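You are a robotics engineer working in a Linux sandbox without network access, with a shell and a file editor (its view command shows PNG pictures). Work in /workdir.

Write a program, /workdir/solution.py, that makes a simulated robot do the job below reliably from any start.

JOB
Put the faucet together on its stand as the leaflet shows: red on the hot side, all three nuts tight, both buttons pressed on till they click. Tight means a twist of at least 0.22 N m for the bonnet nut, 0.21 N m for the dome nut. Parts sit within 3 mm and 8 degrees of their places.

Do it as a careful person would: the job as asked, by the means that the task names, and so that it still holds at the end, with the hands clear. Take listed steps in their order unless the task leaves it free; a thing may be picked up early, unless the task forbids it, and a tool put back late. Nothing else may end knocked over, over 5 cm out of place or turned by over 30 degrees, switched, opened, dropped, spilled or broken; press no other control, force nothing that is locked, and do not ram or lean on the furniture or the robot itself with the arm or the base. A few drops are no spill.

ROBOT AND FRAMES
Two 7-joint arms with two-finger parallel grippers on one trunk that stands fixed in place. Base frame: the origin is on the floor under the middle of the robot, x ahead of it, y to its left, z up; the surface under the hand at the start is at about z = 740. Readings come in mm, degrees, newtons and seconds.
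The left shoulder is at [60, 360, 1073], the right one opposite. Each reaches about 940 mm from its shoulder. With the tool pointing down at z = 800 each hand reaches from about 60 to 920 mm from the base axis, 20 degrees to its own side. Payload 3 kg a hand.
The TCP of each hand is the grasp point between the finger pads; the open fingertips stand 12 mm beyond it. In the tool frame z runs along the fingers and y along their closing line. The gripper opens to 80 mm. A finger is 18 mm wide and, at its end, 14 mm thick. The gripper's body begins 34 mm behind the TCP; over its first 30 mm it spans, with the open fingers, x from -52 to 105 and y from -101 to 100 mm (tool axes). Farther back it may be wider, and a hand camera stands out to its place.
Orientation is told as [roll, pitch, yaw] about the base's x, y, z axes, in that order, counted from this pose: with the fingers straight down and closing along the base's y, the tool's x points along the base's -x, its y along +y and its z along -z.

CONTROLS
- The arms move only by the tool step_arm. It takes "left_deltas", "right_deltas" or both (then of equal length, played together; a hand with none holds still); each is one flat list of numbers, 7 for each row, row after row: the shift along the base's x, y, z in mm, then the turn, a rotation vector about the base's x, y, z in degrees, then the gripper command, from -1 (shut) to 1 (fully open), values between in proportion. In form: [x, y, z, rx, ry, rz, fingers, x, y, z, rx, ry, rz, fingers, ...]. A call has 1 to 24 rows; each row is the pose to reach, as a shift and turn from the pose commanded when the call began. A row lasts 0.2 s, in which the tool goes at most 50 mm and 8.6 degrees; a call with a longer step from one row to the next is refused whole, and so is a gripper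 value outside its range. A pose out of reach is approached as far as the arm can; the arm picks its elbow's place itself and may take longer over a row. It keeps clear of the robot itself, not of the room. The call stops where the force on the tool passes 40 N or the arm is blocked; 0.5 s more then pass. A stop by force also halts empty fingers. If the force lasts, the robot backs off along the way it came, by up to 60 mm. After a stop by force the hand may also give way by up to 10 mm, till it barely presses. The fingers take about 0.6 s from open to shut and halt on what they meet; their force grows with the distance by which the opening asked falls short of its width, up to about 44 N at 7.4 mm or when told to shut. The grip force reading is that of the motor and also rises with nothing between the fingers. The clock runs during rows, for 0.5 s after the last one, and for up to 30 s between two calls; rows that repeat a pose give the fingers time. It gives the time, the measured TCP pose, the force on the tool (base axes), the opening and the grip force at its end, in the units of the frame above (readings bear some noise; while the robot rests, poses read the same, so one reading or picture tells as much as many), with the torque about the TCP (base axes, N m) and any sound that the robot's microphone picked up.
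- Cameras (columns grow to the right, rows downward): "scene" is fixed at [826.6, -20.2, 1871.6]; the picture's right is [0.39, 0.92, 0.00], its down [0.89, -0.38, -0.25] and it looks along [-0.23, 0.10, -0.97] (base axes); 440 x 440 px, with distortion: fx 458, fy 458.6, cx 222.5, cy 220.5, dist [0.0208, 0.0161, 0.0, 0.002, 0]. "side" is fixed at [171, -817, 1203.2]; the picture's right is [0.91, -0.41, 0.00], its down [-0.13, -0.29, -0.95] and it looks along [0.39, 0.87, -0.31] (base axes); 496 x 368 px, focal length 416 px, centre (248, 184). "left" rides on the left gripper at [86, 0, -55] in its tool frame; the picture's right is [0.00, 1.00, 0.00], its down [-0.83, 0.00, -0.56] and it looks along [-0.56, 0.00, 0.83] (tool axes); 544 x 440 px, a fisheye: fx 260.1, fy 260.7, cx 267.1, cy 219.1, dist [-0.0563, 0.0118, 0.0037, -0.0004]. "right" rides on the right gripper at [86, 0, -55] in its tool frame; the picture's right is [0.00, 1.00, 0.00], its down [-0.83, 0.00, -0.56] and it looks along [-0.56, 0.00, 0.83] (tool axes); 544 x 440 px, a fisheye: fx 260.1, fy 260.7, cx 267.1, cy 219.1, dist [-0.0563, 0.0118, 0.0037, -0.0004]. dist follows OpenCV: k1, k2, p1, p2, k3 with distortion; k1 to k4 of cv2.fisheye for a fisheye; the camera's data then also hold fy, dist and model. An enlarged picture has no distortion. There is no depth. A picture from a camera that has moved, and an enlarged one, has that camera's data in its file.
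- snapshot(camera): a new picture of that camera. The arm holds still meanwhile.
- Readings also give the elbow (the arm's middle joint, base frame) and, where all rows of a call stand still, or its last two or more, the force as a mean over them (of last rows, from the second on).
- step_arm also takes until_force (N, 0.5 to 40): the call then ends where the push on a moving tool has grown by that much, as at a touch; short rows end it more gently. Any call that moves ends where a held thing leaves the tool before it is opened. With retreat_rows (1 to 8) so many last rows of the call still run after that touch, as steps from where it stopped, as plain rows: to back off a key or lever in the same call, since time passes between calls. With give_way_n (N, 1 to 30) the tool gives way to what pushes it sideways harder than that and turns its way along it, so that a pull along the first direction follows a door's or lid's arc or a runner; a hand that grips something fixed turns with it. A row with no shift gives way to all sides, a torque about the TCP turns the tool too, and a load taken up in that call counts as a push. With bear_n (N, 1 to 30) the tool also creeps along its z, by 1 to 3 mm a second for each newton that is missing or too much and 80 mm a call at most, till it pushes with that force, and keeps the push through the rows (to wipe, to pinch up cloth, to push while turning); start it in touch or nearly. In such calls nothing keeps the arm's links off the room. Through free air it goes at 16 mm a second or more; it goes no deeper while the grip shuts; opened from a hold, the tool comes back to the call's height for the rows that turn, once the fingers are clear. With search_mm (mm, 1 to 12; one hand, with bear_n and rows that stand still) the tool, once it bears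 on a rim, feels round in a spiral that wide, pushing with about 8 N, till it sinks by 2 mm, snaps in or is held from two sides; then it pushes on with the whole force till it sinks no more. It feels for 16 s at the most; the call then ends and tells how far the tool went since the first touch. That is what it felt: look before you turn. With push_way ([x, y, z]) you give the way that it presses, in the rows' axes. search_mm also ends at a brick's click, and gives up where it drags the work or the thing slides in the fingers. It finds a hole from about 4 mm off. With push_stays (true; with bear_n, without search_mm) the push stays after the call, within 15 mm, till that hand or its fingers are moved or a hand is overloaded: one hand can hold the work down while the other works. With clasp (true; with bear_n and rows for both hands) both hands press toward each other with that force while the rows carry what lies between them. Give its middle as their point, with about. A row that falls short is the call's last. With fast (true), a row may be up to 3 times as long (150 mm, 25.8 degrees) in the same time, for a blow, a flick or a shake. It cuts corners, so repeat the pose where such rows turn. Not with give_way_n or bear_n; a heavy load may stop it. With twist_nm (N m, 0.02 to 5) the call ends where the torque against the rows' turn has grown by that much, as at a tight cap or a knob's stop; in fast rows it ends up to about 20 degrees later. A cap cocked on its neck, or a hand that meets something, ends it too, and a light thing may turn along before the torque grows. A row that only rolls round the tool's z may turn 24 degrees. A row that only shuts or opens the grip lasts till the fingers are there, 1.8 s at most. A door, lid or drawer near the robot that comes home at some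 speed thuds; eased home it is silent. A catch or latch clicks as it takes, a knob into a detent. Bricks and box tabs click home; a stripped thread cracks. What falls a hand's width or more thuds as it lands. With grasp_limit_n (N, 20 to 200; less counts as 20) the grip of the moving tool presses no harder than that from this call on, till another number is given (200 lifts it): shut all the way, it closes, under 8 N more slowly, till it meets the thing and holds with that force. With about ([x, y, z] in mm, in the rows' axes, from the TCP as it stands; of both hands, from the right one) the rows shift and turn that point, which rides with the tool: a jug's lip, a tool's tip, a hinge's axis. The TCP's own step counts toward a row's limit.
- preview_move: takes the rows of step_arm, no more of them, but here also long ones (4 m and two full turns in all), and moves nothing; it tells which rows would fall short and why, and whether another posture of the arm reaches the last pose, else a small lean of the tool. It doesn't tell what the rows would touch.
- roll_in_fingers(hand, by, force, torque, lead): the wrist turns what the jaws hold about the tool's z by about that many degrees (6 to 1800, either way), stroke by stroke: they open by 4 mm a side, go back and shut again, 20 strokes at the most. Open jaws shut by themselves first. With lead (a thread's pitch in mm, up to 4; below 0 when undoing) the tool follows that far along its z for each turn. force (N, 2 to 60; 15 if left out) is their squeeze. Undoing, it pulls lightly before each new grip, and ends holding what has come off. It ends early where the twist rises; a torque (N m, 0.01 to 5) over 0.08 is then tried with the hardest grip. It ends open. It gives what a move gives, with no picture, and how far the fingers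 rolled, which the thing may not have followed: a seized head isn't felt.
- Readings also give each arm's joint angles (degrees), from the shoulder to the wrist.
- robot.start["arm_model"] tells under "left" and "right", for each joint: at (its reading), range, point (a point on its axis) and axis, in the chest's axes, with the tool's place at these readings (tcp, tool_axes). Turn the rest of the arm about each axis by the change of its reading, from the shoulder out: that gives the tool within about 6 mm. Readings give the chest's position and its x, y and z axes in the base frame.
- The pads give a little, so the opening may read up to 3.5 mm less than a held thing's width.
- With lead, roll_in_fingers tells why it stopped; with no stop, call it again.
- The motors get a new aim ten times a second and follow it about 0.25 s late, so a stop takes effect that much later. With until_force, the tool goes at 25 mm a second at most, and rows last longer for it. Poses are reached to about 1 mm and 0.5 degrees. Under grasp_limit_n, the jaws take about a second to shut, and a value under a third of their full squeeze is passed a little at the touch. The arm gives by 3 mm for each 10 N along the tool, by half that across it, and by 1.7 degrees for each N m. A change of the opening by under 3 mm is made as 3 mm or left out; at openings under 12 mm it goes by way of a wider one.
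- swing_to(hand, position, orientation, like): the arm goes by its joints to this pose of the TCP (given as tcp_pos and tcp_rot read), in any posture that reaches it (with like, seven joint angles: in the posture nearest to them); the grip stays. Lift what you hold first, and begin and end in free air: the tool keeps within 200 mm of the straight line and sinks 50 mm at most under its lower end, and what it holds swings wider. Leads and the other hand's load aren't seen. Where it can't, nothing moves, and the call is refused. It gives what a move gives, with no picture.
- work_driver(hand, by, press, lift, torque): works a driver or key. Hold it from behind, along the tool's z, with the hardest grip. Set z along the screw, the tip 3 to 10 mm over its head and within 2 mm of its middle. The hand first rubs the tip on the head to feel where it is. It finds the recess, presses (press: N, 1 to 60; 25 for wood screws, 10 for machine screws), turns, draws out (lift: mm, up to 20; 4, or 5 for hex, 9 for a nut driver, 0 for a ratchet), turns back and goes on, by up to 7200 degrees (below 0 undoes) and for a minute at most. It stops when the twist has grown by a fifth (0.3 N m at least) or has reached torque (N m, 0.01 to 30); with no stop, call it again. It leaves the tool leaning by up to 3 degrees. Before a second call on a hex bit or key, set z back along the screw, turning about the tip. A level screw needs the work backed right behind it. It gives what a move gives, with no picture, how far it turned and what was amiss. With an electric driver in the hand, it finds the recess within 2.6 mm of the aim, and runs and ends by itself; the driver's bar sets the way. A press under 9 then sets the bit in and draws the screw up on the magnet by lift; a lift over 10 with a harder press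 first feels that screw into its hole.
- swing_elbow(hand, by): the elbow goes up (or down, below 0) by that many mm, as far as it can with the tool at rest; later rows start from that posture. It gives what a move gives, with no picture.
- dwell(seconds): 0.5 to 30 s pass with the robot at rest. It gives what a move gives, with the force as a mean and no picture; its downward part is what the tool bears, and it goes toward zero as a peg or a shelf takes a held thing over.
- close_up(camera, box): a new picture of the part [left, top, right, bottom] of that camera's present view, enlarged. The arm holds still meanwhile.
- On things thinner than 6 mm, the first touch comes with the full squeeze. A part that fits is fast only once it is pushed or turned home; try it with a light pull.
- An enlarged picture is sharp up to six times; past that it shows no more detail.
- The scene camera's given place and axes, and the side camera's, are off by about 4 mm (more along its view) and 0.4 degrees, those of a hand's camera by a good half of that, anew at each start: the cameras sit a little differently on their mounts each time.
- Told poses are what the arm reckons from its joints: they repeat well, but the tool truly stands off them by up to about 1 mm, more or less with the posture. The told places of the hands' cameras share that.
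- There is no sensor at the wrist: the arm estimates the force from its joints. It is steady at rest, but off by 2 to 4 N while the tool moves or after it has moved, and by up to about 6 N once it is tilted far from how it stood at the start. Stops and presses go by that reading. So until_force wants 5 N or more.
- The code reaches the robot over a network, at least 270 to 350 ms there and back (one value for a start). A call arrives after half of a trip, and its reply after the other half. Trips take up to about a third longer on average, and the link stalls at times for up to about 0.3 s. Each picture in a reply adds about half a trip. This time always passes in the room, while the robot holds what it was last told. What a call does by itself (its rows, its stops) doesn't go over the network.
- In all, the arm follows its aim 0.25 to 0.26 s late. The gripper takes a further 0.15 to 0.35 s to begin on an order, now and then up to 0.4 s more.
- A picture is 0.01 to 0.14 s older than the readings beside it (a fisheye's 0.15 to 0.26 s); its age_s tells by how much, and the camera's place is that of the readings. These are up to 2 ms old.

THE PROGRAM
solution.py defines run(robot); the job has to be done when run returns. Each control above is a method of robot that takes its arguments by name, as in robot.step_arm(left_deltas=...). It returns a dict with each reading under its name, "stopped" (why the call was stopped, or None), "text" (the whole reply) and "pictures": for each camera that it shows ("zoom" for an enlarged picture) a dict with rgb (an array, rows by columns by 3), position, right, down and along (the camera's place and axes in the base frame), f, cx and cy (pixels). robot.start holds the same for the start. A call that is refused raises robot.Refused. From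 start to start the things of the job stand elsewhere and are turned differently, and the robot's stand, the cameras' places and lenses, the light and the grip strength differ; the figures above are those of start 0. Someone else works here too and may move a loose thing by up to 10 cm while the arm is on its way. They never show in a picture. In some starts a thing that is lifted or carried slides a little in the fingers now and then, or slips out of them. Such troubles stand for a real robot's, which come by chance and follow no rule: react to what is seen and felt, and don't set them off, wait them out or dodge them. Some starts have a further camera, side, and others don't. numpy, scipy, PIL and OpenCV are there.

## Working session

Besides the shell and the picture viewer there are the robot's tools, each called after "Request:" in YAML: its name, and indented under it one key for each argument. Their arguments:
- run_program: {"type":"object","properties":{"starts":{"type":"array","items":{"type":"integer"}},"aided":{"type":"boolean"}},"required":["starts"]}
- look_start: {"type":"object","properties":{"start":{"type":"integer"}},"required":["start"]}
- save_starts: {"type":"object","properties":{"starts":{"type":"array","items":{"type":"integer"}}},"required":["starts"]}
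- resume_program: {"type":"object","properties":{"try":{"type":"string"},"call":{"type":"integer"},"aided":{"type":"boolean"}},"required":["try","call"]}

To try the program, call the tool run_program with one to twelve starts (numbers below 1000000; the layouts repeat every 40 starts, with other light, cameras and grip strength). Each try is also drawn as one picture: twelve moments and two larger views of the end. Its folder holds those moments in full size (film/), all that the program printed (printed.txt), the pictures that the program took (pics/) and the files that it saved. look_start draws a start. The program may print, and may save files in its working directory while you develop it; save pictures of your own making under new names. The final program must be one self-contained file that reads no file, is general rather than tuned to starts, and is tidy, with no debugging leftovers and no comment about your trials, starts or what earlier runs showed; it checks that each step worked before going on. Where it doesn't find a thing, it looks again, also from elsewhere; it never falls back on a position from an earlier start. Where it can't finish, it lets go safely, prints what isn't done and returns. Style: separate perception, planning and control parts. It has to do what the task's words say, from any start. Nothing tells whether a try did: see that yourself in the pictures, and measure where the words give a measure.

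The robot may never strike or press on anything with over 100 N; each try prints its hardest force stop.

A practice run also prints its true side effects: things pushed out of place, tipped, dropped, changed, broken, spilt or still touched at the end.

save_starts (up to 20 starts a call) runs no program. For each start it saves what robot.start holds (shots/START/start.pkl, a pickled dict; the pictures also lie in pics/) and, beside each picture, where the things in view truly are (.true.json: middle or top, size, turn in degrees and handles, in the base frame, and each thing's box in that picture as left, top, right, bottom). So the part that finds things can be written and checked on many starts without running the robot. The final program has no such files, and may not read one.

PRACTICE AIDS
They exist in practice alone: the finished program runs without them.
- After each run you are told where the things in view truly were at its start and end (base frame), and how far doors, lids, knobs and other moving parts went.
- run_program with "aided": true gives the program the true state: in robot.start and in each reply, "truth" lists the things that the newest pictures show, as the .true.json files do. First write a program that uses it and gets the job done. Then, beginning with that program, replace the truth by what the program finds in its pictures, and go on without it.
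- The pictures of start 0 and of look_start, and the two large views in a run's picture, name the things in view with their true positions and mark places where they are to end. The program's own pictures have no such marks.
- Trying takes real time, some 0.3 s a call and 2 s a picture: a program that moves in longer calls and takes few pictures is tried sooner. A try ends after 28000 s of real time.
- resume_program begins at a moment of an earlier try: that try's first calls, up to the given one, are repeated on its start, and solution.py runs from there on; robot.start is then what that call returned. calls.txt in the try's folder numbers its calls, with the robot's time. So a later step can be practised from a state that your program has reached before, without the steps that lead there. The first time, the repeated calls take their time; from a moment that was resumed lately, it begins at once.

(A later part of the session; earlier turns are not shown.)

```bash
cd /workdir/dev; cat p6_job.py | head -420
```

```text
# ============================================================================= job

MOST_TRIES = 12
SETBACKS = Trouble, ValueError, LookupError, cv2.error      # the last three: pictures that gave nothing to go by
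HOVER = 87.0                # the height over the deck at which a held part is checked
THREAD_PITCH = 1.5
TIGHT, TWIST_NOISE = 0.22, 0.07
SEARCH = [0 * X] + [turn(Z * angle) @ X * radius for radius in (1.2, 2.4) for angle in (0, 180, 90, 270)]


def twist_reached(twists, idle):
    """The twist that a nut has had at least, from noisy readings and what is read with nothing in the fingers.

    Once the nut stands, the fingers ratchet over its flats: it is the peaks that count.
    """
    return max((np.mean(sorted(twists[-last:])[-peaks:]) - spare * TWIST_NOISE - min(idle, np.median(twists))
                for last, peaks, spare in ((3, 2, 2.2), (12, 3, 1.3), (40, 8, 0.7)) if peaks < len(twists)),
               default=0.0)


class Job:
    def __init__(self, robot):
        self.link = Link(robot)
        self.arms = [Arm(self.link, side) for side in ('left', 'right')]
        self.scene, self.surveys, self.clicks_before = Scene(), 0, 0
        self.lost_at = None     # where a part has left a hand
        self.planner = Planner(self.scene, {arm.side: arm.reach for arm in self.arms})

    def arm(self, side):
        return self.arms[side == 'right']

    def other(self, arm):
        return self.arms[arm is self.arms[0]]

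    # ---- looking

    def sweep(self, arm):
        """Views from above of the arm's half of the table."""
        self.other(arm).park()
        views = []
        ahead, aside = ((0, 0), (-50, 70), (20, -70))[self.surveys % 3]
        for x, y, lean in ((500, 430, 12), (740, 430, 0), (720, 140, 0), (500, 140, 12)):
            arm.travel(tool_pose((x + ahead, (y + aside) * arm.outward, 1060), lean=lean))
            views.append(arm.look(carry(arm.pose, (38, 0, 125)), 102))
        arm.camera.table_colour = np.median([view.rgb[::4, ::4] for view in views], axis=(0, 1, 2))
        return views

    def circle(self, arm, place, height, span):
        """Views of a place from up to six sides."""
        self.other(arm).park()
        views = []
        for x, y, z, yaw in ((-50, 0, 60, 0), (40, 0, 0, 0), (0, -20, 0, 90), (0, 50, 60, 90),
                             (-40, 0, 0, 175), (20, 20, 60, 175)):
            pose = tool_pose(place + (x, y * arm.outward, height + z), -yaw * arm.outward)
            if arm.reach.cost(pose) < np.inf:
                arm.travel(pose)
                views.append(arm.look(place, span))
        return views

    def calibrate(self, arm, guess):
        """Learn where the stand is for this hand, and how its camera sits."""
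        views = self.circle(arm, guess.position, 130, 125)
        slid = [slide_onto_edges(about_middle(guess, turn(Z * yaw)), views, grid(X, Y, 8, 1))
                for yaw in range(-4, 5, 2)]
        stand = fit(max(slid, key=lambda thing: thing.score), views, [5, 5, 0, 0, 0, 3], reach=6, camera=arm.camera)
        log('calibrated', arm.side, stand, len(views))
        if stand.score < 0.45:
            raise Trouble('the stand was not seen clearly')
        self.scene.stand[arm.side] = stand.pose

    def survey(self):
        views = [view for arm in self.arms for view in self.sweep(arm)]
        self.surveys += 1
        if len(self.scene.stand) < 2:
            guesses = Mosaic(views).candidates(STAND, 1)
            if not guesses:
                raise Trouble('the stand was not found')
            for arm in self.arms[::-1]:
                self.calibrate(arm, guesses[0])
        self.scene.take_stock('right', views)
        if self.scene.upset and self.scene.missing():
            self.search(views)
        self.scene.expect_rod()
        log('survey; missing', [shape.name for shape in self.scene.missing()], len(self.scene.furniture))

    def search(self, views):
        """Look for missing parts from more sides: first where one was lost, later round the stand."""
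        place, arm = self.scene.stand['right'][:3, 3], self.arms[self.surveys % 2]
        if self.lost_at is not None:
            place = np.append(np.clip(self.lost_at[:2], (480, -400), (760, 400)), place[2])
            arm, self.lost_at = self.arms[int(place[1] < 0)], None
        count = len(self.scene.loose)  # log(
        self.scene.find_strays(arm.side, views + self.circle(arm, place, 190, 200))
        log('strays', *self.scene.loose[count:], *map(error, self.scene.loose[count:]))

    def locate(self, arm, thing, views):
        """Refit a lying part to close views."""
        others = self.scene.around(arm.side, thing)
        found = relocate(thing, views, others, self.scene.upset and len(views) == 1)
        (found.score > 0.45 and confirms(views[-1], found, others) > 0.3 and found.shape is thing.shape and not found.shape.tumbled_from) or log('  located', found, confirms(views[-1], found, others), error(found), show=(views[-1], [found], others))
        edges = confirms(views[-1], found, others)
        if found.score < (0.12 if edges > 0.6 else 0.3) or edges < (0.3 if found.shape.leans else 0.12):
            self.scene.loose.remove(thing)      # clear edges make up for colours, since chrome mirrors the table
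            self.scene.refuted.append(thing)
            raise Trouble(f'the {thing.shape.name} is not where it was')
        thing.shape, thing.pose = found.shape, found.pose

    def measure_load(self, arm):
        """Refit the part in the fingers."""
        held = arm.held
        if not arm.holds():
            raise Trouble(f'the {held.shape.name} has slipped out')
        if held.shape is SPOUT and abs(arm.load.pose[2, 2]) < 0.8:      # only chrome shows: it would mislead
            return
        view = arm.look(carry(arm.pose, Z * 15), 45) if held.shape is SPOUT else arm.look(held.middle, held.shape.span)
        others = self.scene.around(arm.side, held)
        found = refit_held(held, arm.pose, view, others)
        if held.shape.part is ROD:
            view = arm.look(found.position, 25)
            found = find_tip(found, arm.pose, view, others)
        log('  in hand', found, 'shift', (inverse(arm.pose) @ found.pose - arm.load.pose)[:3, 3], 'turn', np.linalg.norm(rotvec_of((inverse(held.pose) @ found.pose)[:3, :3])), error(found), show=(view, [found], others))
        arm.load = Thing(held.shape, inverse(arm.pose) @ found.pose, found.score)

    # ---- taking and setting down

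    def close_on(self, arm, thing, grasp):
        """Grip a thing, which the fingers centre and align between them."""
        arm.grip(thing, grasp.width)
        load = inverse(arm.pose) @ thing.pose
        if thing.shape.part.round:
            axis = load[:3, 2]
            load = frame(rotation=turn_between(axis, axis * (Y if abs(axis[1]) > 0.9 else X + Z))) @ load
        load[1, 3] -= carry(load, Z * thing.shape.height / 2 if thing.shape.part.round else grasp.pose[:3, 3])[1]
        arm.load = Thing(thing.shape, load)
        log('  gripped', arm.opening, arm.reading('gripper_force'))
        self.measure_load(arm)

    def pick(self, errand):
        """Take a part from where it lies; gives the arm that holds it."""
        arm, thing, grasp = self.arm(errand.side), errand.thing, errand.grasp
        planned, tool, up = replace(thing), thing.pose @ grasp.pose, self.planner.way_up(arm.side, thing)
        log('pick', thing, arm.side, 'yaw %.0f lean %.0f cost' % (heading(-tool[:3, 0]), 180 - tilt_of(tool)), errand.cost)

        def sight(views):
            views = [*views, arm.look(thing.middle, thing.shape.span)]
            self.locate(arm, thing, views)
            now = shifted(tool, thing.position - planned.position) if thing.shape.round else thing.pose @ grasp.pose
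            if thing.shape is not planned.shape or not alike(now, tool, 5, 10) or arm.reach.cost(now) == np.inf:
                raise Trouble(f'the {thing.shape.name} has moved')
            return views, now

        self.other(arm).park()
        arm.set_opening(grasp.opening)
        arm.travel(shifted(tool, up * (travel_height(tool) - tool[2, 3])))
        self.scene.review(arm.side, arm.look(thing.middle, 130))
        if thing not in self.scene.loose:
            raise Trouble(f'the {thing.shape.name} is not where it was')
        views, aim = sight([])
        drop = max(thing.skin[:, 2].max() - lowest_point(aim, grasp.opening), 0) + 6
        arm.move(shifted(aim, up * (drop + 15)), shifted(aim, up * drop))
        views, aim = sight(views)
        arm.move(shifted(aim, up * drop))
        self.planner.failures.append(aim)       # till the grip has worked
        arm.feel(-up * drop, 12, 4)
        if arm.pose[2, 3] > aim[2, 3] + 2.5:
            raise Trouble(f'the fingers met something beside the {thing.shape.name}')
        if not thing.shape.leans:
            sight(views)
        self.scene.loose.remove(thing)
        self.close_on(arm, thing, grasp)
        self.planner.failures.pop()
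        way_out = self.planner.way_out(arm.side, thing)
        if way_out.any():
            arm.move(shifted(arm.aim, Z * 2), shifted(arm.aim, Z * 2 + way_out), step=8)
        arm.move(shifted(arm.aim, Z * 30), step=15)
        if thing.shape is ROD:      # its tip shows only once it is out of the holder
            arm.rise()
            self.measure_load(arm)
        return arm

    def set_down(self, arm):
        """Put the held part on a free spot of the table."""
        self.other(arm).park()
        self.measure_load(arm)
        width = arm.opening + 2
        cost, pose = self.planner.resting_place(arm.side, arm.held, Grasp(inverse(arm.load.pose), width))
        if cost == np.inf:
            raise Trouble(f'there is no room for the {arm.load.shape.name}')
        log('set down at', pose[:3, 3])
        arm.travel(shifted(pose, Z * 60) @ inverse(arm.load.pose))
        self.measure_load(arm)
        tool = pose @ inverse(arm.load.pose)
        arm.move(shifted(tool, Z * 8), step=20)
        arm.drive(shifted(tool, -Z * 3), 6)
        part = Thing(arm.load.shape, pose)
        self.scene.loose += at_rest(part) or [part] * (part.shape is ROD)
        arm.open(width + 10)
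        arm.move(shifted(arm.aim, Z * 60), step=20)

    def reach_for(self, taker, giver, grasp):
        """Bring a hand up to the part that the other one offers and grip it; gives the part as that hand sees it."""
        view = taker.look(carry(giver.held.pose, (-20, 0, 30)), 75)
        part = find_offered(giver.held, giver.hand, view)
        log('  offered', part, (inverse(giver.held.pose) @ part.pose)[:3, 3], error(part), show=(view, [part], [giver.hand]))
        taker.move(part.pose @ grasp.pose @ frame(-Z * 35))
        views = [view, taker.look(carry(part.pose, (-20, 0, 30)), 70)]
        part = fit(part, views, [2, 2, 2, 2, 2, 2], [giver.hand], 4)
        log('  offered', part, (inverse(giver.held.pose) @ part.pose)[:3, 3], error(part), show=(views[-1], [part], [giver.hand]))
        if part.score < 0.3 or not giver.holds():
            raise Trouble(f'the {part.shape.name} was not seen in the other hand')
        tool = part.pose @ grasp.pose
        taker.move(tool @ frame(-Z * 30), tool, step=10)
        taker.grip(part, grasp.width)
        taker.load = Thing(part.shape, inverse(taker.pose) @ part.pose)
        return part

    def hand_over(self, giver):
        """Pass the spout, held by its tube, to the other hand, which takes it by the hub; gives that arm."""
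        taker, grasp = self.other(giver), plain_grasps(SPOUT)[0]
        cost, pose = self.planner.meeting(giver.side, Grasp(inverse(giver.load.pose), giver.opening))
        if cost == np.inf:
            raise Trouble('the hands can not meet')
        giver.travel(pose @ inverse(giver.load.pose))
        self.measure_load(giver)
        standoff = pose @ grasp.pose @ frame(-Z * 90)
        taker.set_opening(grasp.opening + 8)
        taker.travel(standoff)
        try:
            spout = self.reach_for(taker, giver, grasp)
        except Trouble:
            taker.open(80)
            taker.move(standoff, step=20)
            raise
        giver.open(giver.opening + 14)
        giver.move(giver.aim @ frame(-Z * 70), step=20)
        self.close_on(taker, spout, grasp)
        giver.park()
        return taker

    def make_room(self):
        """Shift the parts that the growing faucet would keep the hands from."""
        things = self.planner.shut_in()
        log('shut in', *things)
        for _ in range(8):
            errand = self.planner.shifting([thing for thing in things if thing in self.scene.loose])
            if errand is None:
                return
            self.set_down(self.pick(errand))

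    def fetch(self, step):
        """Take a step's part so that it can be put in its place; gives the arm that holds it."""
        for _ in range(8):
            if not self.scene.lying(step.shape):
                self.survey()
            errand = self.planner.fetching(step)
            if errand:
                arm = self.pick(errand)
                return self.hand_over(arm) if step.shape is SPOUT else arm
            errand = self.planner.shifting(self.scene.lying(step.shape))
            if errand is None:
                break
            self.set_down(self.pick(errand))
        for thing in self.scene.lying(step.shape):      # it may have been mistaken: look anew
            self.scene.loose.remove(thing)
            self.scene.refuted.append(thing)
        raise Trouble(f'no hand can take the {step.shape.name}')

    # ---- putting on

    def height(self, arm):
        """Of the held part's foot over the deck."""
        return arm.held.position[2] - self.scene.stand[arm.side][2, 3]

    def tool_for(self, arm, goal, height):
        """The tool's pose that holds the part over its goal, with its foot at a height over the deck."""
        return at_height(goal, self.scene.stand[arm.side][2, 3] + height) @ inverse(arm.load.pose)

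    def align(self, arm, goal, height):
        tool = self.tool_for(arm, goal, height)
        for _ in range(5):
            arm.move(shifted(tool, Z * 4), step=12)
            arm.move(tool, step=4)
            if apart(arm.held.pose, goal) < 0.35:
                break
        log('  aligned', _, (arm.pose - tool)[:3, 3], rotvec_of((inverse(goal) @ arm.held.pose)[:3, :3]))

    def sink(self, arm, goal, height, force):
        """Push the held part down to a height, as far as a force takes it; tells the height that it got to."""
        return height + arm.drive(self.tool_for(arm, goal, height), force)

    def hover(self, arm, step):
        """Carry the held part over its place and check it there; gives its goal."""
        cost, goal = self.planner.goal(arm.side, step, Grasp(inverse(arm.load.pose), arm.opening))
        if cost == np.inf:
            raise Trouble(f'the {step.shape.name} is held so that it can not be put on')
        tool = self.tool_for(arm, goal, HOVER)
        if apart(arm.aim, tool) < 10:
            arm.move(at_height(arm.aim, tool[2, 3]), tool, step=15)
        else:
            arm.travel(tool)
        self.measure_load(arm)
        if step.shape in (GASKET, PLATE) and abs(inverse(arm.load.pose)[1, 3]) > 8:
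            raise Trouble(f'the {step.shape.name} is held off its middle')
        return goal

    def insert(self, arm, step):
        """Lower the held part into its place, feeling round for the way in; tells the height that it got to."""
        for offset in SEARCH:
            goal = shifted(self.hover(arm, step), offset)
            self.align(arm, goal, step.entry + 1.5)
            depth = max(step.caught - 3, step.release)
            height = self.sink(arm, goal, depth, LIGHT_PUSH)
            if step.caught < height < step.entry - 4:
                height = self.sink(arm, goal, depth, 2 * LIGHT_PUSH)
            log('  sank to', height, offset)
            if height < step.caught:
                return self.sink(arm, goal, step.release, step.force)
        raise Trouble(f'{step.title} does not go in')

    def put_on(self, arm, step):
        """Bring the held part to its place and let go of it there; tells how high its foot may still be."""
        place = self.scene.stand[arm.side] @ step.part.pose
        try:
            height = self.insert(arm, step)
        except Trouble:
            if arm.holds() or apart(arm.held.pose, place) > 10:
                raise
            height = HOVER      # it has slipped out right over its place, and may have fallen into it
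        log('  released at', height, 'clicks', self.link.clicks)
        self.scene.built.append(step.part)
        arm.open(arm.opening + 9)
        arm.rise()
        return height

    def approach(self, plan, opening, purpose):
        """Bring the hand of a plan (cost, side, pose) over its pose; gives that arm and the pose."""
        if plan[0] == np.inf:
            raise Trouble(f'there is no room to {purpose}')
        arm, tool = self.arm(plan[1]), plan[2]
        self.other(arm).park()
        arm.set_opening(opening)
        arm.travel(shifted(tool, Z * 75))
        return arm, tool

    def ease_down(self, step):
        """Work the gasket down from the valves' tops, keeping it level, or it jams; tells the height that it got to.

        Flat fingertips push it till the post stops the hand; a leaning grip takes it on from there.
        """
        width, start, end = GRIPS[GASKET][1], VALVE_TOP - 4.5, 10.5
        tools = [tool_pose((2.5, 0, start + step.top + FINGERTIP), yaw) for yaw in (0, 180)]
        arm, tool = self.approach(self.planner.at_the_post(tools, 40), 40, f'push {step.title} down')
        arm.move(shifted(tool, Z * 10), step=15)
        short = arm.drive(tool, FIRM_PUSH - 4)
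        for radius in (2, 3.5, 5):
            if short > 2:       # it is caught on a valve's rim
                short = arm.wiggle(tool, radius)
        start += short
        log('  pushed to', start, arm.side, check(self, step))
        arm.rise()
        tools = [tool_pose((3.5, 5 * way, end + 10.5), 90 * way, 37) for way in (1, -1)]
        arm, tool = self.approach(self.planner.at_the_post(tools, width + 10), width + 10, f'grip {step.title}')
        arm.move(shifted(tool, Z * (start - end + 5)), step=12)
        arm.move(shifted(tool, Z * (start - end)), step=4)
        arm.grip(step.part, width)
        end += arm.drive(tool, FIRM_PUSH)
        log('  eased to', end, arm.side, check(self, step))
        arm.open(width + 10)
        arm.rise()
        return end

    def press(self, step, height, force, nudge=0.0):
        """Press with the fingertips on a part whose foot is below a height; tells how far it is from home."""
        arm, tool = self.approach(self.planner.pressing(step, nudge), step.straddle, f'press {step.title}')
        arm.move(shifted(tool, Z * (height - step.place[2] + 8)), step=15)
        proud = arm.drive(shifted(tool, -Z * 4), force) - 4
        arm.rise()
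        log('  pressed', step.title, arm.side, proud, 'clicks', self.link.clicks, check(self, step))
        self.check_entered(arm, step, proud)
        return proud

    def check_entered(self, arm, step, proud):
        """Make sure that a part which was felt so far above its place is there and has found its way in."""
        spot = self.scene.stand[arm.side] @ frame((*step.place[:2], step.top))
        absent = proud < -HOME or step.shape is SEAT and not shows_seat(arm.look(spot[:3, 3], 20), spot)
        if absent or proud > step.leeway:
            self.scene.built.pop()
            if step.shape.round and not absent:
                self.take_back(step, proud)
            raise Trouble(f'{step.title} is not in its place')

    def take_back(self, step, proud):
        """Grip a part that is stuck so far above its place, so that it can be set down and fetched anew."""
        grasp = plain_grasps(step.shape)[0]
        foot = max(step.top + proud - min(step.top - step.place[2], step.shape.height), step.release)
        arm, tool = self.approach(self.planner.holding(step, foot), grasp.opening, f'take back {step.title}')
        arm.feel((tool - arm.aim)[:3, 3], 12, 4)
        arm.grip(step.part, grasp.width)
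        arm.load = Thing(step.shape, inverse(grasp.pose))

    def screw(self, step, proud):
        """Turn a nut down from so far above its place, a quarter turn at a time; tells the twist that it took."""
        width, thread = GRIPS[step.shape][1], proud * 360 / THREAD_PITCH
        arm, home = self.approach(self.planner.holding(step, step.place[2]), width + 9, f'turn {step.title}')
        twists, reached = [], 0.0

        def at(turned, angle):
            left = max(thread - turned - angle, 0) * THREAD_PITCH / 360
            return shifted(home, Z * left) @ frame(rotation=turn(Z * (angle - 45)))

        def stroke(turned, stride):
            for angle in np.arange(stride, 91, stride):
                arm.follow([at(turned, angle - back) for back in np.arange(stride - 7.5, -1, -7.5)])
                yield arm.twist()

        arm.move(shifted(at(0, 45), Z * 50))
        if arm.feel(-Z * 50, 12, 4):
            raise Trouble(f'the fingers met something beside {step.title}')
        arm.follow([at(0, angle) for angle in (22.5, 0)], fast=True)
        idle = np.mean(list(stroke(0, 7.5)))
```

```bash
cd /workdir/dev; sed -n 286,322p p4_planning.py; echo ......; sed -n 420,520p p6_job.py
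```

```text
            break
        grasp = grasps[index]
        tool = thing.pose @ grasp.pose
        for play in (12, 5) if grasp.play == 12 else [grasp.play]:
            clearance, blocker = obstacles.clearance(Thing(gripper(grasp.width + play), tool))
            if clearance > 4:
                break
        if crowding(clearance) == np.inf:
            blockers.append(blocker)
        elif lowest_point(tool, grasp.width + play) > TABLE_Z - 1 and not obstacles.meet(reach.limbs(tool)):
            cost = costs[index] + crowding(clearance) + (play < 12) + 2 * obstacles.hide(tool, tool[:3, 3] - Z * 5)
            rated = sorted([*rated, Grasp(grasp.pose, grasp.width, cost, play)], key=lambda other: other.cost)
    return rated, blockers


def tool_cost(reach, tool, opening, obstacles, room=0.0):
    """How awkward it is to come down to a pose, and to twist by room degrees either way there."""
    cost = max(reach.cost(tool, room), reach.cost(shifted(tool, Z * 100), room))
    if cost == np.inf or lowest_point(tool, opening) < TABLE_Z - 1 or obstacles.meet(reach.limbs(tool)):
        return np.inf
    hands = [Thing(gripper(opening), shifted(tool, Z) @ frame(rotation=turn(Z * twist))) for twist in {-room, 0, room}]
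    return cost + crowding(min(obstacles.clearance(hand)[0] for hand in hands) + 1.5)


def ways_to_rest(shape, grasp):
    """(cost, pose) in which a part can be let go over the table's origin with the hand clear of it, the best first.

    A part may be let go a little high or tilted. Failing all else, it is let go with the tool upright.
    """
    part, closing = shape.part, grasp.pose[:3, 1]
    rests = [(0, rest[:3, :3]) for rest in part.rests if part is not ROD]
    if part.round:
        rests += [(QUARTER_TURN, turn(X * 90) @ turn(Z * (way - heading(closing)))) for way in (0, 180)]
    if part in EITHER_WAY_UP or part in UPSIDE_DOWN:
        rests.append((2 * QUARTER_TURN * (part in UPSIDE_DOWN), turn(X * 180)))
    tilts = [(abs(tilt) / 3, turn(closing * tilt)) for tilt in ((0, 5, -5, 10, -10, 14, -14) if part.round else (0,))]
    choices = [(cost + more, rest @ tilt) for cost, rest in rests for more, tilt in tilts]
......
        idle = np.mean(list(stroke(0, 7.5)))
        for turned in range(0, int(thread) + 630, 90):
            arm.follow([at(turned, angle) for angle in (67.5, 45, 22.5, 0)], fast=True)
            arm.settle()
            arm.grip(step.part, width)
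            for twist in stroke(turned, 7.5 if turned > thread - 330 else 90):
                twists.append(twist)
                reached = max(reached, twist_reached(twists[:-2], idle))    # two more steps for good measure
                if reached > TIGHT:
                    break
            arm.open(width + 9)
            if reached > TIGHT:
                break
        log('  tight', turned, 'of', thread, np.array(twists[-12:]), 'idle', idle, np.median(twists), reached)
        arm.move(at(turned, 45))
        arm.rise()
        return reached

    # ---- the whole job

    def carry_out(self, step):
        """Do a step, or what is left of it, and check it."""
        height = step.entry
        if len(self.scene.built) == STEPS.index(step):
            if step.shape in (CARTRIDGES['red'], SPOUT):
                self.make_room()
            self.clicks_before = self.link.clicks
            height = self.put_on(self.fetch(step), step)
            if step.shape is GASKET:
                height = self.ease_down(step)
        unclicked = step.clicks and self.link.clicks == self.clicks_before
        proud = self.press(step, height, FIRM_PUSH if step.shape is GASKET or unclicked else LIGHT_PUSH)
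        if step.screwed:
            twist = self.screw(step, proud)
            if twist < TIGHT / 2:
                raise Trouble(f'{step.title} does not get tight')
            if twist < TIGHT:
                print(f'Not sure that {step.title} is tight: the fingers slip at {twist:.2f} N m or a little more.')
            proud = self.press(step, height, LIGHT_PUSH)
        for nudge in (-7, 0, 7, 0):
            if proud > HOME / 2 and step.shape is not SEAT:
                proud = self.press(step, height, FIRM_PUSH, nudge)
        if proud > HOME:
            raise Trouble(f'{step.title} is not home')
        if step.clicks and self.link.clicks == self.clicks_before:
            raise Trouble(f'{step.title} has not clicked')

    def free_hands(self):
        """Set down what the hands hold and take them up into free air."""
        for arm in self.arms:
            if arm.load is not None and not arm.holds():
                arm.load, self.lost_at = None, arm.held.middle
            if arm.load is None and arm.opening < 75:
                arm.open(arm.opening + 5)
            arm.rise()
        for arm in self.arms:
            if arm.load is not None:
                self.set_down(arm)

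    def attempt(self, action, *arguments):
        """Try an action till it works, freeing the hands and looking for lost parts after each trouble."""
        for tries in range(MOST_TRIES):
            try:
                if tries:
                    self.free_hands()
                    if self.scene.stand and self.scene.missing():
                        self.survey()
                return action(*arguments)
            except SETBACKS as trouble:
                print(f'Trouble: {trouble}.')
                log('TROUBLE', check(self, None), '' if isinstance(trouble, Trouble) else 'BUG ' + __import__('traceback').format_exc())
        raise Trouble(f'{MOST_TRIES} tries were not enough')

    def assemble(self):
        """Tells which steps are left undone."""
        done = 0
        try:
            self.attempt(self.survey)
            for step in STEPS:
                self.attempt(self.carry_out, step)
                done += 1
                print(f'Done: {step.title}.')
                save(self, 'step%d' % done)
        except Trouble as trouble:
            print(f'Giving up: {trouble}.')
        return STEPS[done:]

    def withdraw(self):
        self.free_hands()
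        for arm in self.arms:
            arm.park()


def run(robot):
    job = Job(robot)
    undone = job.assemble()
    try:
        job.attempt(job.withdraw)
    except Trouble:
        print('The hands are not clear.')
    print('Not done: ' + ', '.join(step.title for step in undone) if undone else 'The faucet is put together.')
```

```bash
cd /workdir/dev; cat p5_control.py
```

```text
# ========================================================================= control

MOST_ROWS = 24
PARK_Z = 1060.0
SWING_ROOM = 110.0          # how far over its travel height the hand is for a swing
MOST_WINDING = 110.0        # of the first and third joints
GIVE_PER_TORQUE = 1.7       # degrees for each N m


class Trouble(Exception):
    """Something didn't go as it should."""


class Shortfall(Trouble):
    """An arm didn't get to a pose."""


class Link:
    """The robot, with its newest readings."""

    def __init__(self, robot):
        self.robot, self.readings = robot, dict(robot.start)
        self.clicks = 0         # how many it has heard

    def call(self, name, **arguments):
        try:
            reply = getattr(self.robot, name)(**arguments)
        except self.robot.Refused as refusal:
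            log('  refused', str(refusal)[:300])
            raise Trouble(f'{name} was refused: {refusal}') from refusal
        self.readings.update(reply)
        self.clicks += any(line.startswith('heard') and ('snap' in line or 'click' in line)
                           for line in reply['text'].splitlines())
        return reply


class Arm:
    """One arm with its gripper and its camera."""

    def __init__(self, link, side):
        self.link, self.side = link, side
        self.outward = 1 if side == 'left' else -1
        self.reach, self.camera = Reach(link.readings, side), Camera()
        self.aim = self.pose            # the pose last asked for
        self.commanded = self.pose      # the pose that the robot counts its rows from
        self.fingers = 1.0              # the gripper's command
        self.load, self.width = None, 0.0       # the thing in the fingers, in the tool frame, and its width there
        picture = link.readings['pictures'][side]
        self.lens = {key: picture[key] for key in ('f', 'cx', 'cy', 'dist')}
        self.picture_size = np.array(picture['rgb'].shape[1::-1])
        self.eye = inverse(self.pose) @ pose_of_picture(picture)

    def reading(self, name):
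        return np.array(self.link.readings[f'{self.side}_{name}'])

    @property
    def pose(self):
        angles = Rotation.from_euler('xyz', self.reading('tcp_rot'), degrees=True)
        return frame(self.reading('tcp_pos'), angles.as_matrix() @ TOOL_DOWN)

    @property
    def opening(self):
        return float(self.reading('opening'))

    @property
    def hand(self):
        return Thing(gripper(self.opening), self.pose)

    @property
    def held(self):
        return Thing(self.load.shape, self.pose @ self.load.pose)

    @property
    def wound(self):
        """Whether the first and third joints have wound up against each other."""
        return np.abs(self.reading('joint angles')[[0, 2]]).max() > MOST_WINDING

    def rows(self, poses):
        origin = self.commanded
        return [float(number) for pose in poses for number in
                (*(pose - origin)[:3, 3], *rotvec_of(pose[:3, :3] @ origin[:3, :3].T), self.fingers)]

    def follow(self, poses, **options):
        """Go through the poses, a row each; tells why the arm stopped, if it did."""
        for first in range(0, len(poses), MOST_ROWS - 4):
            part = poses[first:first + MOST_ROWS - 4]
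            reply = self.link.call('step_arm', **{f'{self.side}_deltas': self.rows(part)}, **options)
            short = 'out of reach' in reply['text'] and np.linalg.norm((self.pose - part[-1])[:3, 3]) > 8
            self.aim = self.commanded = self.pose if reply['stopped'] or short else part[-1]
            if reply['stopped']:
                return reply['stopped']
            if short:
                log('  short', extra(reply)[:150], self.reading('joint angles'))
                raise Shortfall(f'the {self.side} arm can not reach a pose')
        return None

    def move(self, *goals, step=45.0):
        """Go straight to each goal in turn, through free air."""
        for way in (goals, goals[-1:]):
            poses = [self.aim]
            for goal in way:
                poses += self.reach.route(poses[-1], goal, step)
            stopped = self.follow(poses[1:])
            if stopped:
                raise Trouble(f'the {self.side} arm was stopped: {stopped}')
            if self.settle():
                return
            if np.linalg.norm((self.pose - goals[-1])[:3, 3]) > 15:
                break
        self.aim = self.pose
        raise Shortfall(f'the {self.side} arm fell short of a pose')

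    def settle(self):
        """In free air: allow for how far the arm stands off its aim; tells whether that is little."""
        shift, twist = (self.pose - self.aim)[:3, 3], rotvec_of(self.pose[:3, :3] @ self.aim[:3, :3].T)
        arrived = np.linalg.norm(shift) < 2.5 and np.linalg.norm(twist) < 2
        share = 0.6 if arrived else 1.0
        arrived or log('  off', shift, twist)
        self.commanded = frame(self.aim[:3, 3] + share * shift, turn(share * twist) @ self.aim[:3, :3])
        if not arrived:
            self.aim = self.commanded
        return arrived

    def unwind(self):
        """If the arm is wound up: go high up and swing back to the usual posture."""
        if not self.wound:
            return
        height = travel_height(self.aim, self.load) + SWING_ROOM
        for _ in range(12):         # at a joint's end it gets there only bit by bit
            if self.aim[2, 3] < height - 1:
                with suppress(Shortfall):
                    self.move(at_height(self.aim, height), step=20)
        joints = self.reading('joint angles')
        like = [wrap(joints[0] + joints[2]), joints[1] * np.sign(np.cos(np.radians(joints[2]))), 0, *joints[3:]]
        for shift in (0, 0, 40), (-60, 0, 40), (-60, 80 * self.outward, 0), (-140, 40 * self.outward, 80):
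            if self.wound and self.aim[2, 3] > height - 40:
                with suppress(Trouble):
                    self.link.call('swing_to', hand=self.side, position=(self.reading('tcp_pos') + shift).tolist(),
                                   orientation=self.reading('tcp_rot').tolist(), like=[float(angle) for angle in like])
                    self.aim = self.commanded = self.pose
                log('  unwound', joints, self.reading('joint angles'))

    def travel(self, goal):
        """Go up, over everything on the table, and down to a goal."""
        height = max(travel_height(self.aim, self.load), travel_height(goal, self.load))
        over = at_height(goal, max(height, goal[2, 3]))
        try:
            self.move(*[at_height(self.aim, height)] * bool(self.aim[2, 3] < height), over)
        except Shortfall:
            if not self.wound:
                raise
        self.unwind()
        if self.aim[2, 3] < height - 5:
            raise Shortfall(f'the {self.side} arm can not get up')
        for pose in over, goal:
            if not np.allclose(self.aim, pose, atol=0.01):
                self.move(pose)

    def park(self):
        rest = tool_pose((380, 520 * self.outward, PARK_Z))
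        if np.linalg.norm(self.aim - rest) > 10:
            self.travel(rest)

    def feel(self, shift, force=8.0, step=2.0):
        """Move by a shift till something is touched; tells whether something was."""
        start = self.aim
        stopped = self.follow(self.reach.route(start, shifted(start, shift), step), until_force=force)
        if stopped and 'line' in stopped:
            way = unit(shift)
            self.aim = self.commanded = shifted(start, way * (way @ (self.pose - start)[:3, 3]))
        return bool(stopped)

    def drive(self, tool, force):
        """Push the tool straight down to a pose, as far as a force takes it; tells how far it fell short."""
        rest = self.reading('force')[2]
        for _ in range(int((self.pose - tool)[2, 3] / 8) + 8):
            miss, spare = (tool - self.pose)[:3, 3], force - (self.reading('force')[2] - rest)
            if miss[2] > -0.5 or spare < 1:
                break
            depth = max(miss[2], -10 if spare > 5 else -0.4 * spare)
            lead = (self.aim - tool)[:2, 3]
            aside = np.clip(lead + np.clip(0.7 * miss[:2], -0.8, 0.8), -1.8, 1.8) - lead
            if self.feel(np.append(aside, depth), max(5.0, spare), 1.5):
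                break
        log('    drive', (self.pose - tool)[:3, 3], self.reading('force'))
        self.relax()
        return (self.pose - tool)[2, 3]

    def wiggle(self, tool, radius):
        """Bear down on something while going round a pose and twisting; tells how far above the pose that ends."""
        centre = at_height(tool, self.pose[2, 3] - 13)
        rounds = [frame(centre[:3, 3] + turn(Z * 45 * k) @ X * radius, turn(Z * radius / 2 * np.sin(k)) @ tool[:3, :3])
                  for k in range(16)]
        self.follow([*self.reach.route(self.aim, centre, 4.5), *rounds, centre])
        log('    wiggled', radius, (self.pose - tool)[:3, 3], self.reading('force'))
        self.relax()
        return (self.pose - tool)[2, 3]

    def relax(self):
        """Stop pushing."""
        if np.linalg.norm((self.pose - self.aim)[:3, 3]) > 1:
            self.follow([frame(self.pose[:3, 3], self.aim[:3, :3])])

    def twist(self):
        """How hard a turn about the tool's z is resisted: by the torque, and by how far the arm gives."""
        lag = rotvec_of(self.pose[:3, :3].T @ self.aim[:3, :3])[2]
        return (-self.reading('wrist_torque') @ self.pose[:3, 2] + lag / GIVE_PER_TORQUE) / 2

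    def set_opening(self, width):
        """The fingers go to this opening during the next move."""
        self.fingers = float(np.clip(width / 40 - 1, -1, 1))

    def open(self, width):
        self.set_opening(width)
        self.load = None
        self.follow([self.aim])

    def shut(self, force=200.0):
        self.set_opening(0)
        self.follow([self.aim], grasp_limit_n=force)

    def grip(self, thing, width):
        """Shut the fingers on a thing."""
        self.shut()
        self.width = width
        if not self.holds():
            raise Trouble(f'the fingers missed the {thing.shape.name}')

    def holds(self):
        return self.fingers == -1 and self.width - 4.5 < self.opening < self.width + 2.5

    def rise(self):
        """Go straight up to where the hand is clear of everything."""
        self.relax()
        self.unwind()
        height = travel_height(self.aim, self.load)
        if self.aim[2, 3] < height:
            self.move(at_height(self.aim, height), step=20)

    def close_up(self, box):
        box = np.clip(np.rint(box), 0, np.tile(self.picture_size, 2)).astype(int)
        reply = self.link.call('close_up', camera=self.side, box=box.tolist())
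        return View(reply['pictures']['zoom'], self.camera, self.hand)

    def look(self, point, span):
        """A view of what lies within a span of a point."""
        ray = carry(inverse(self.pose @ self.eye), point)
        angle = np.arctan2(np.hypot(*ray[:2]), ray[2])
        bent = angle * (1 + np.dot(self.lens['dist'], angle ** np.array([2, 4, 6, 8])))
        centre = np.array([self.lens['cx'], self.lens['cy']]) + self.lens['f'] * bent * unit(ray[:2])
        half = self.lens['f'] * np.clip(np.arctan2(span, np.linalg.norm(ray)), 0.15, 0.7)
        centre = np.clip(centre, half, self.picture_size - half)
        return self.close_up([*(centre - half), *(centre + half)])
```

```bash
cd /workdir/dev; sed -n 1,330p p3_perception.py
```

```text
# ====================================================================== perception

LEAN_MARGIN = 0.04, 0.12
EDGE_CONTRAST = 1.6     # grey levels a pixel: weaker slopes are grain


class Camera:
    """What has been learned about a hand's camera."""

    def __init__(self):
        self.mount = frame()                        # its true place in the frame that it is told to have
        self.table_colour = np.full(3, 128.0)


def pose_of_picture(picture):
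    return frame(picture['position'], np.stack([picture[key] for key in ('right', 'down', 'along')], 1))


class View:
    """An enlarged picture (so without distortion), with the hand that took it."""

    def __init__(self, picture, camera, hand=None):
        self.rgb = picture['rgb'].astype(np.float32)
        self.told = pose_of_picture(picture)
        self.focal, self.centre = picture['f'], np.array([picture['cx'], picture['cy']])
        self.camera, self.hand = camera, hand
        self.size = np.array(self.rgb.shape[1::-1])

    @property
    def pose(self):
        return self.told @ self.camera.mount

    @property
    def eye(self):
        return self.pose[:3, 3]

    @cached_property
    def smooth(self):
        return cv2.GaussianBlur(self.rgb, (0, 0), 0.9)

    @cached_property
    def slopes(self):
        soft = cv2.GaussianBlur(self.rgb, (0, 0), 1.5)
        return [cv2.Sobel(soft, -1, dx, 1 - dx, scale=1 / 8) for dx in (1, 0)]

    @property
    def glints(self):
        """How much each pixel belongs to something thin that is brighter than what lies on both its sides."""
        scale = (self.eye[2] - TABLE_Z) / max(-self.pose[2, 2], 0.5) / self.focal
        element = np.ones([2 * int(6 / scale) + 1] * 2, np.uint8)
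        return ramp(cv2.morphologyEx(np.log(self.smooth[..., 0] + 8), cv2.MORPH_TOPHAT, element), 0.05, 0.25)

    @cached_property
    def colours(self):
        """How much each pixel is of each colour, judged against the green table."""
        r, g, b = np.log((cv2.GaussianBlur(self.rgb, (0, 0), 1.2) + 8) / (self.camera.table_colour + 8)).T
        warm, cool, light = (r - g).T, (b - g).T, np.maximum(np.maximum(r, g), b).T
        red = ramp(warm + 0.8 * np.minimum(cool, 0), 0.3, 0.55)
        blue = ramp(cool - warm, 0.25, 0.5)
        brass = ramp(-cool, 0.17, 0.33) * (1 - red)
        black = ramp(-light, 0.7, 1.0) * (1 - brass) * (1 - red) * (1 - blue)
        plain = np.clip(1 - red - blue - brass - black, 0, 1)
        grey = ramp(warm + 0.3 * cool, 0.0, 0.13) * plain
        maps = dict(red=red, blue=blue, brass=brass, black=black,
                    pale=np.maximum(grey, ramp(light, 0.15, 0.5) * plain),
                    white=grey * ramp(light, -0.1, 0.15), dark=grey * ramp(-light, -0.15, 0.1) + black,
                    green=plain - grey, glinting=self.glints * (1 - brass))
        return {name: np.ascontiguousarray(value, np.float32) for name, value in maps.items()}

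    def project(self, points):
        """The pixels of points of the base frame, and the size of a pixel there."""
        local = carry(inverse(self.pose), points)
        depth = np.maximum(local[..., 2:], 1e-3)
        return self.centre + self.focal * local[..., :2] / depth, depth[..., 0] / self.focal

    def margin(self, pixels):
        return np.minimum(pixels, self.size - 1 - pixels).min(-1)

    def shows(self, point, margin=10):
        return self.margin(self.project(point)[0]) > margin

    def hidden(self, points, screens, owner=None):
        """Which of the points lie behind one of the screens, the thing that they belong to, or the hand."""
        steps = np.geomspace(0.8, 130, 36)[None, :, None]
        rays = points[:, None] + steps * unit(self.eye - points)[:, None]
        blocked = np.zeros(len(points), bool)
        for thing in screens:
            blocked |= (thing.distance(rays) < 0.05 * steps[..., 0] - 0.5).any(1)
        if owner is not None:
            blocked |= (owner.distance(rays) < -0.25).any(1)
        if self.hand is not None:
            lengths = np.minimum(np.arange(50, 140, 2.5), np.linalg.norm(points - self.eye, axis=1)[:, None] - 0.8)
            local = carry(inverse(self.hand.pose), self.eye + lengths[..., None] * unit(points - self.eye)[:, None])
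            blocked |= np.min([solid.distance(local) for solid in self.hand.shape.solids[:7]], axis=(0, 2)) < 0.5
        return blocked

    def hull(self, points):
        """The outline in the picture of a convex body's points, and the size of a pixel there."""
        pixels, scale = self.project(points)
        ahead = scale * self.focal > 20
        return (cv2.convexHull(pixels[ahead].astype(np.int32)), np.median(scale[ahead])) if ahead.any() else ([], 0)

    def ignoring(self, things):
        """This view with no colours on known things, but for the flat tops on which a part may lie."""
        keep = np.ones(self.rgb.shape[:2], np.uint8)
        bodies = [(carry(thing.pose, solid.skin(2 * thing.shape.spacing)), carry(thing.pose, solid.top))
                  for thing in things for solid in thing.shape.solids]
        for body, top in sorted(bodies, key=lambda pair: pair[0][:, 2].max()):
            outline, scale = self.hull(body)
            if len(outline):
                cv2.fillConvexPoly(keep, outline, 0)
                cv2.polylines(keep, [outline], True, 0, int(np.ceil(3 / scale)))
            outline, _ = self.hull(top)
            if len(outline):
                cv2.fillConvexPoly(keep, outline, 1)
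        view = copy(self)
        view.colours = {name: value * keep for name, value in self.colours.items()}
        return view


def sample(image, pixels):
    pixels = np.clip(pixels, -1e4, 1e4).astype(np.float32)
    return cv2.remap(image, pixels[..., 0], pixels[..., 1], cv2.INTER_LINEAR, borderMode=cv2.BORDER_REPLICATE)


class Trace:
    """The visible edges of a thing, as they should lie in one view."""

    def __init__(self, view, thing, screens=()):
        self.view = view
        points, tangents = thing.shape.outline(carry(inverse(thing.pose), view.eye))
        seen = view.margin(view.project(carry(thing.pose, points))[0]) > 4
        seen[seen] = ~view.hidden(carry(thing.pose, points[seen]), screens, thing)
        self.own, self.tangents = points[seen], tangents[seen]
        self.place(thing.pose)

    def place(self, pose):
        self.points = carry(pose, self.own)
        self.pixels, self.scale = self.view.project(self.points)
        self.along = unit(self.view.project(self.points + 0.1 * self.tangents @ pose[:3, :3].T)[0] - self.pixels)
        self.normals = np.stack([-self.along[:, 1], self.along[:, 0]], 1)
        # How far each edge moves across itself in the picture (in mm at its depth) as its point moves.
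        camera = self.view.pose[:3, :3]
        slant = np.sum(self.normals * (self.pixels - self.view.centre), 1) / self.view.focal
        self.pull = np.column_stack([self.normals, -slant]) @ camera.T

    def measure(self, reach):
        """How far (mm) across each edge the picture's own edge lies, and whether there is one."""
        span = max(2.0, reach / np.median(self.scale))
        steps = np.arange(-np.ceil(span) - 1.5, np.ceil(span) + 1.6, 0.5)
        across = self.pixels[:, None] + self.normals[:, None] * steps[None, :, None]
        profile = sum(sample(self.view.smooth, across + k * self.along[:, None]) for k in (-2, -1, 0, 1, 2)) / 5
        slope = np.linalg.norm(profile[:, 2:] - profile[:, :-2], axis=2) / np.sqrt(3)
        before, middle, after = slope[:, :-2], slope[:, 1:-1], slope[:, 2:]
        steps = steps[2:-2]
        peaks = np.sqrt(middle) * (middle >= np.maximum(before, after)) * np.exp(-0.5 * (steps / span) ** 2)
        pick = np.arange(len(peaks)), peaks.argmax(1)
        bend = np.minimum(before[pick] - 2 * middle[pick] + after[pick], -1e-6)
        offset = steps[pick[1]] + 0.25 * (before[pick] - after[pick]) / bend
        return offset * self.scale, (peaks[pick] > 0) & (middle[pick] > EDGE_CONTRAST)

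    def agreement(self):
        """For each point, how well an edge of the picture lies on it: 0 to 1."""
        offset, found = self.measure(0.8)
        return found * np.exp(-0.5 * (offset / np.maximum(0.35, 0.6 * self.scale)) ** 2)

    def support(self, shifts):
        """The summed strength of the picture's edges under the trace, for each shift of the thing."""
        pixels = self.view.project(self.points + shifts[:, None])[0]
        slope = sum(sample(image, pixels) * self.normals[:, k, None] for k, image in enumerate(self.view.slopes))
        return np.tanh(np.linalg.norm(slope, axis=2) / 8).sum(1)


def traces_of(thing, views, screens=()):
    return [trace for trace in (Trace(view, thing, screens) for view in views) if len(trace.own) >= 8]


def small_move(change):
    return frame(change[:3], turn(change[3:]))


def levers(pull, arms, axes):
    return np.hstack([pull @ axes, np.radians(np.cross(arms, pull)) @ axes])


def fit(thing, views, slack, screens=(), reach=2.5, pivot=None, camera=None):
    """The thing moved till its edges lie on the pictures' edges; its score tells how well they do.

    slack is how far it may plausibly be off: three shifts and three turns in the pivot's frame.
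    Given a camera (the one that took the views), its mount is fitted along with the thing.
    """
    slack = np.maximum(np.concatenate([slack, [2.5, 2.5, 2.5, 0.3, 0.3, 0.3] if camera else []]), 1e-3)
    change, result = np.zeros(len(slack)), Thing(thing.shape, thing.pose)
    pivot = frame(thing.position) if pivot is None else pivot
    traces = traces_of(result, views, screens)
    for round_, now in enumerate(np.geomspace(reach, 0.5, 8)):
        if round_ == 4:
            traces = traces_of(result, views, screens)
        if not traces:
            return result
        rows, misses, weights, tolerances = [], [], [], []
        for trace in traces:
            offset, found = trace.measure(now)
            row = levers(trace.pull, trace.points - pivot[:3, 3], pivot[:3, :3])
            if camera:
                row = np.hstack([row, -levers(trace.pull, trace.points - trace.view.eye, trace.view.pose[:3, :3])])
            rows.append(row)
            misses.append(offset)
            weights.append(found * min(1.0, 30 / len(offset)) / (0.06 + 0.3 * trace.scale) ** 2)
            tolerances.append(np.maximum(now / 3, 0.4 * trace.scale))
        rows, misses, weights, tolerances = map(np.concatenate, (rows, misses, weights, tolerances))
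        step = np.zeros(len(slack))
        for _ in range(6):
            trust = weights / (1 + ((misses - rows @ step) / tolerances) ** 2)
            step = np.linalg.solve(rows.T @ (rows * trust[:, None]) + np.diag(slack ** -2.0),
                                   rows.T @ (trust * misses) - change / slack ** 2)
        change += step
        result.pose = pivot @ small_move(change[:6]) @ inverse(pivot) @ thing.pose
        if camera:
            camera.mount = small_move(change[6:])
        for trace in traces:
            trace.place(result.pose)
    agreement = np.concatenate([trace.agreement() for trace in traces])
    result.score = agreement.sum() / max(len(agreement), 30)
    return result


def confirms(view, thing, screens=()):
    """The share of a thing's edges that a view bears out; 1 if it shows too few of them to tell."""
    trace = Trace(view, thing, screens)
    return trace.agreement().mean() if len(trace.own) >= 25 else 1.0


def slide_onto_edges(thing, views, shifts, screens=()):
    """The thing at that one of the shifts where the most edges lie under its own."""
    traces = traces_of(thing, views, screens)
    if not traces:
        return Thing(thing.shape, thing.pose)
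    support = sum(trace.support(shifts) for trace in traces) / max(30, sum(len(trace.own) for trace in traces))
    return Thing(thing.shape, shifted(thing.pose, shifts[support.argmax()]), support.max())


def grid(first, second, span, spacing):
    """Shifts that fill a square along two directions."""
    ticks = np.arange(-span, span + 1e-6, spacing)
    return (ticks[:, None, None] * first + ticks[None, :, None] * second).reshape(-1, 3)


def paint_score(thing, views, screens=()):
    """How well the colours in the views suit the thing: about 1 at best."""
    total = 0.0
    for colour, weight, points in thing.shape.paint:
        points = carry(thing.pose, points[::len(points) // 80 + 1])
        values = [np.zeros(0)]
        for view in views:
            pixels = view.project(points)[0]
            seen = (view.margin(pixels) > 1) & ~view.hidden(points, screens)
            values.append(sample(view.colours[colour], pixels[None])[0][seen])
        values = np.concatenate(values)
        total += weight * (values.mean() if len(values) else 0.0)
    return total


def centred(shape, pose):
    """The pose, shifted so that the shape's middle lies over the origin."""
    return shifted(pose, -carry(pose, shape.middle) * (X + Y))


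class Mosaic:
    """The views' colours, laid out on level planes as if seen from straight above."""

    low, high, spacing = np.array([180.0, -760.0]), np.array([1060.0, 760.0]), 2.5

    def __init__(self, views):
        self.views = views
        ticks = [np.arange(a, b, self.spacing) for a, b in zip(self.low, self.high)]
        self.cells = np.stack(np.meshgrid(*ticks, [0.0], indexing='ij'), -1)[:, :, 0]
        self.planes = {}

    def layer(self, colour, z):
        z = 8 * round(z / 8)
        if z not in self.planes:
            cells, looks = self.cells + Z * z, []
            for view in self.views:
                pixels = view.project(cells)[0].astype(np.float32)
                weight = ramp(view.margin(pixels), 0, 15) * unit(view.eye - cells)[..., 2] ** 10
                looks.append((view, pixels, weight.astype(np.float32)))
            self.planes[z] = looks
        looks = self.planes[z]
        return sum(sample(view.colours[colour], pixels) * weight for view, pixels, weight in looks) / \
            np.maximum(sum(weight for _, _, weight in looks), 1e-6)

    @cached_property
    def table(self):
        """The cells that lie well inside the table's edges."""
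        green = cv2.morphologyEx((self.layer('green', TABLE_Z) > 0.4).astype(np.uint8), cv2.MORPH_OPEN, np.ones((9, 9)))
        if not green.any():
            return green == 0
        return cv2.erode(cv2.fillConvexPoly(green, cv2.convexHull(cv2.findNonZero(green)), 1), np.ones((21, 21))) > 0

    def covers(self, thing):
        """Whether a thing is over the table."""
        cell = np.rint((thing.middle[:2] - self.low) / self.spacing).astype(int)
        return np.all((0 <= cell) & (cell < self.table.shape)) and self.table[tuple(cell)]

    def candidates(self, shape, count, known=(), floor=TABLE_Z, leeway=np.inf):
        """The poses on a level floor, clear of known things, at which the colours suit the shape best.

        They lie within a leeway of a known thing that reaches up to that floor.
        """
        best = np.full(self.cells.shape[:2], -np.inf)
        chosen, poses = np.zeros(best.shape, int), []
        height = carry(shape.rests[0], shape.middle)[2]
        layers = {colour: self.layer(colour, floor + height) for colour in {entry[0] for entry in shape.paint}}
        for rest in shape.rests:
            for yaw in [0] if shape.round else np.arange(-shape.period / 2, shape.period / 2, 5):
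                pose = frame(rotation=turn(Z * yaw)) @ centred(shape, rest)
                score = sum(cv2.filter2D(layer, -1, self.kernel(shape, pose, colour), borderType=cv2.BORDER_CONSTANT)
                            for colour, layer in layers.items())
                chosen[score > best] = len(poses)
                best = np.maximum(best, score)
                poses.append(pose)
        best[~self.table] = -np.inf
        gaps = cv2.distanceTransform(1 - self.footprints(known, floor - 3), cv2.DIST_L2, 3)
        best[gaps > leeway / self.spacing] = -np.inf
        best -= 0.5 * self.footprints(known, floor)
        found = []
        for _ in range(count):
            cell = np.unravel_index(best.argmax(), best.shape)
            if best[cell] < 0.15:
```

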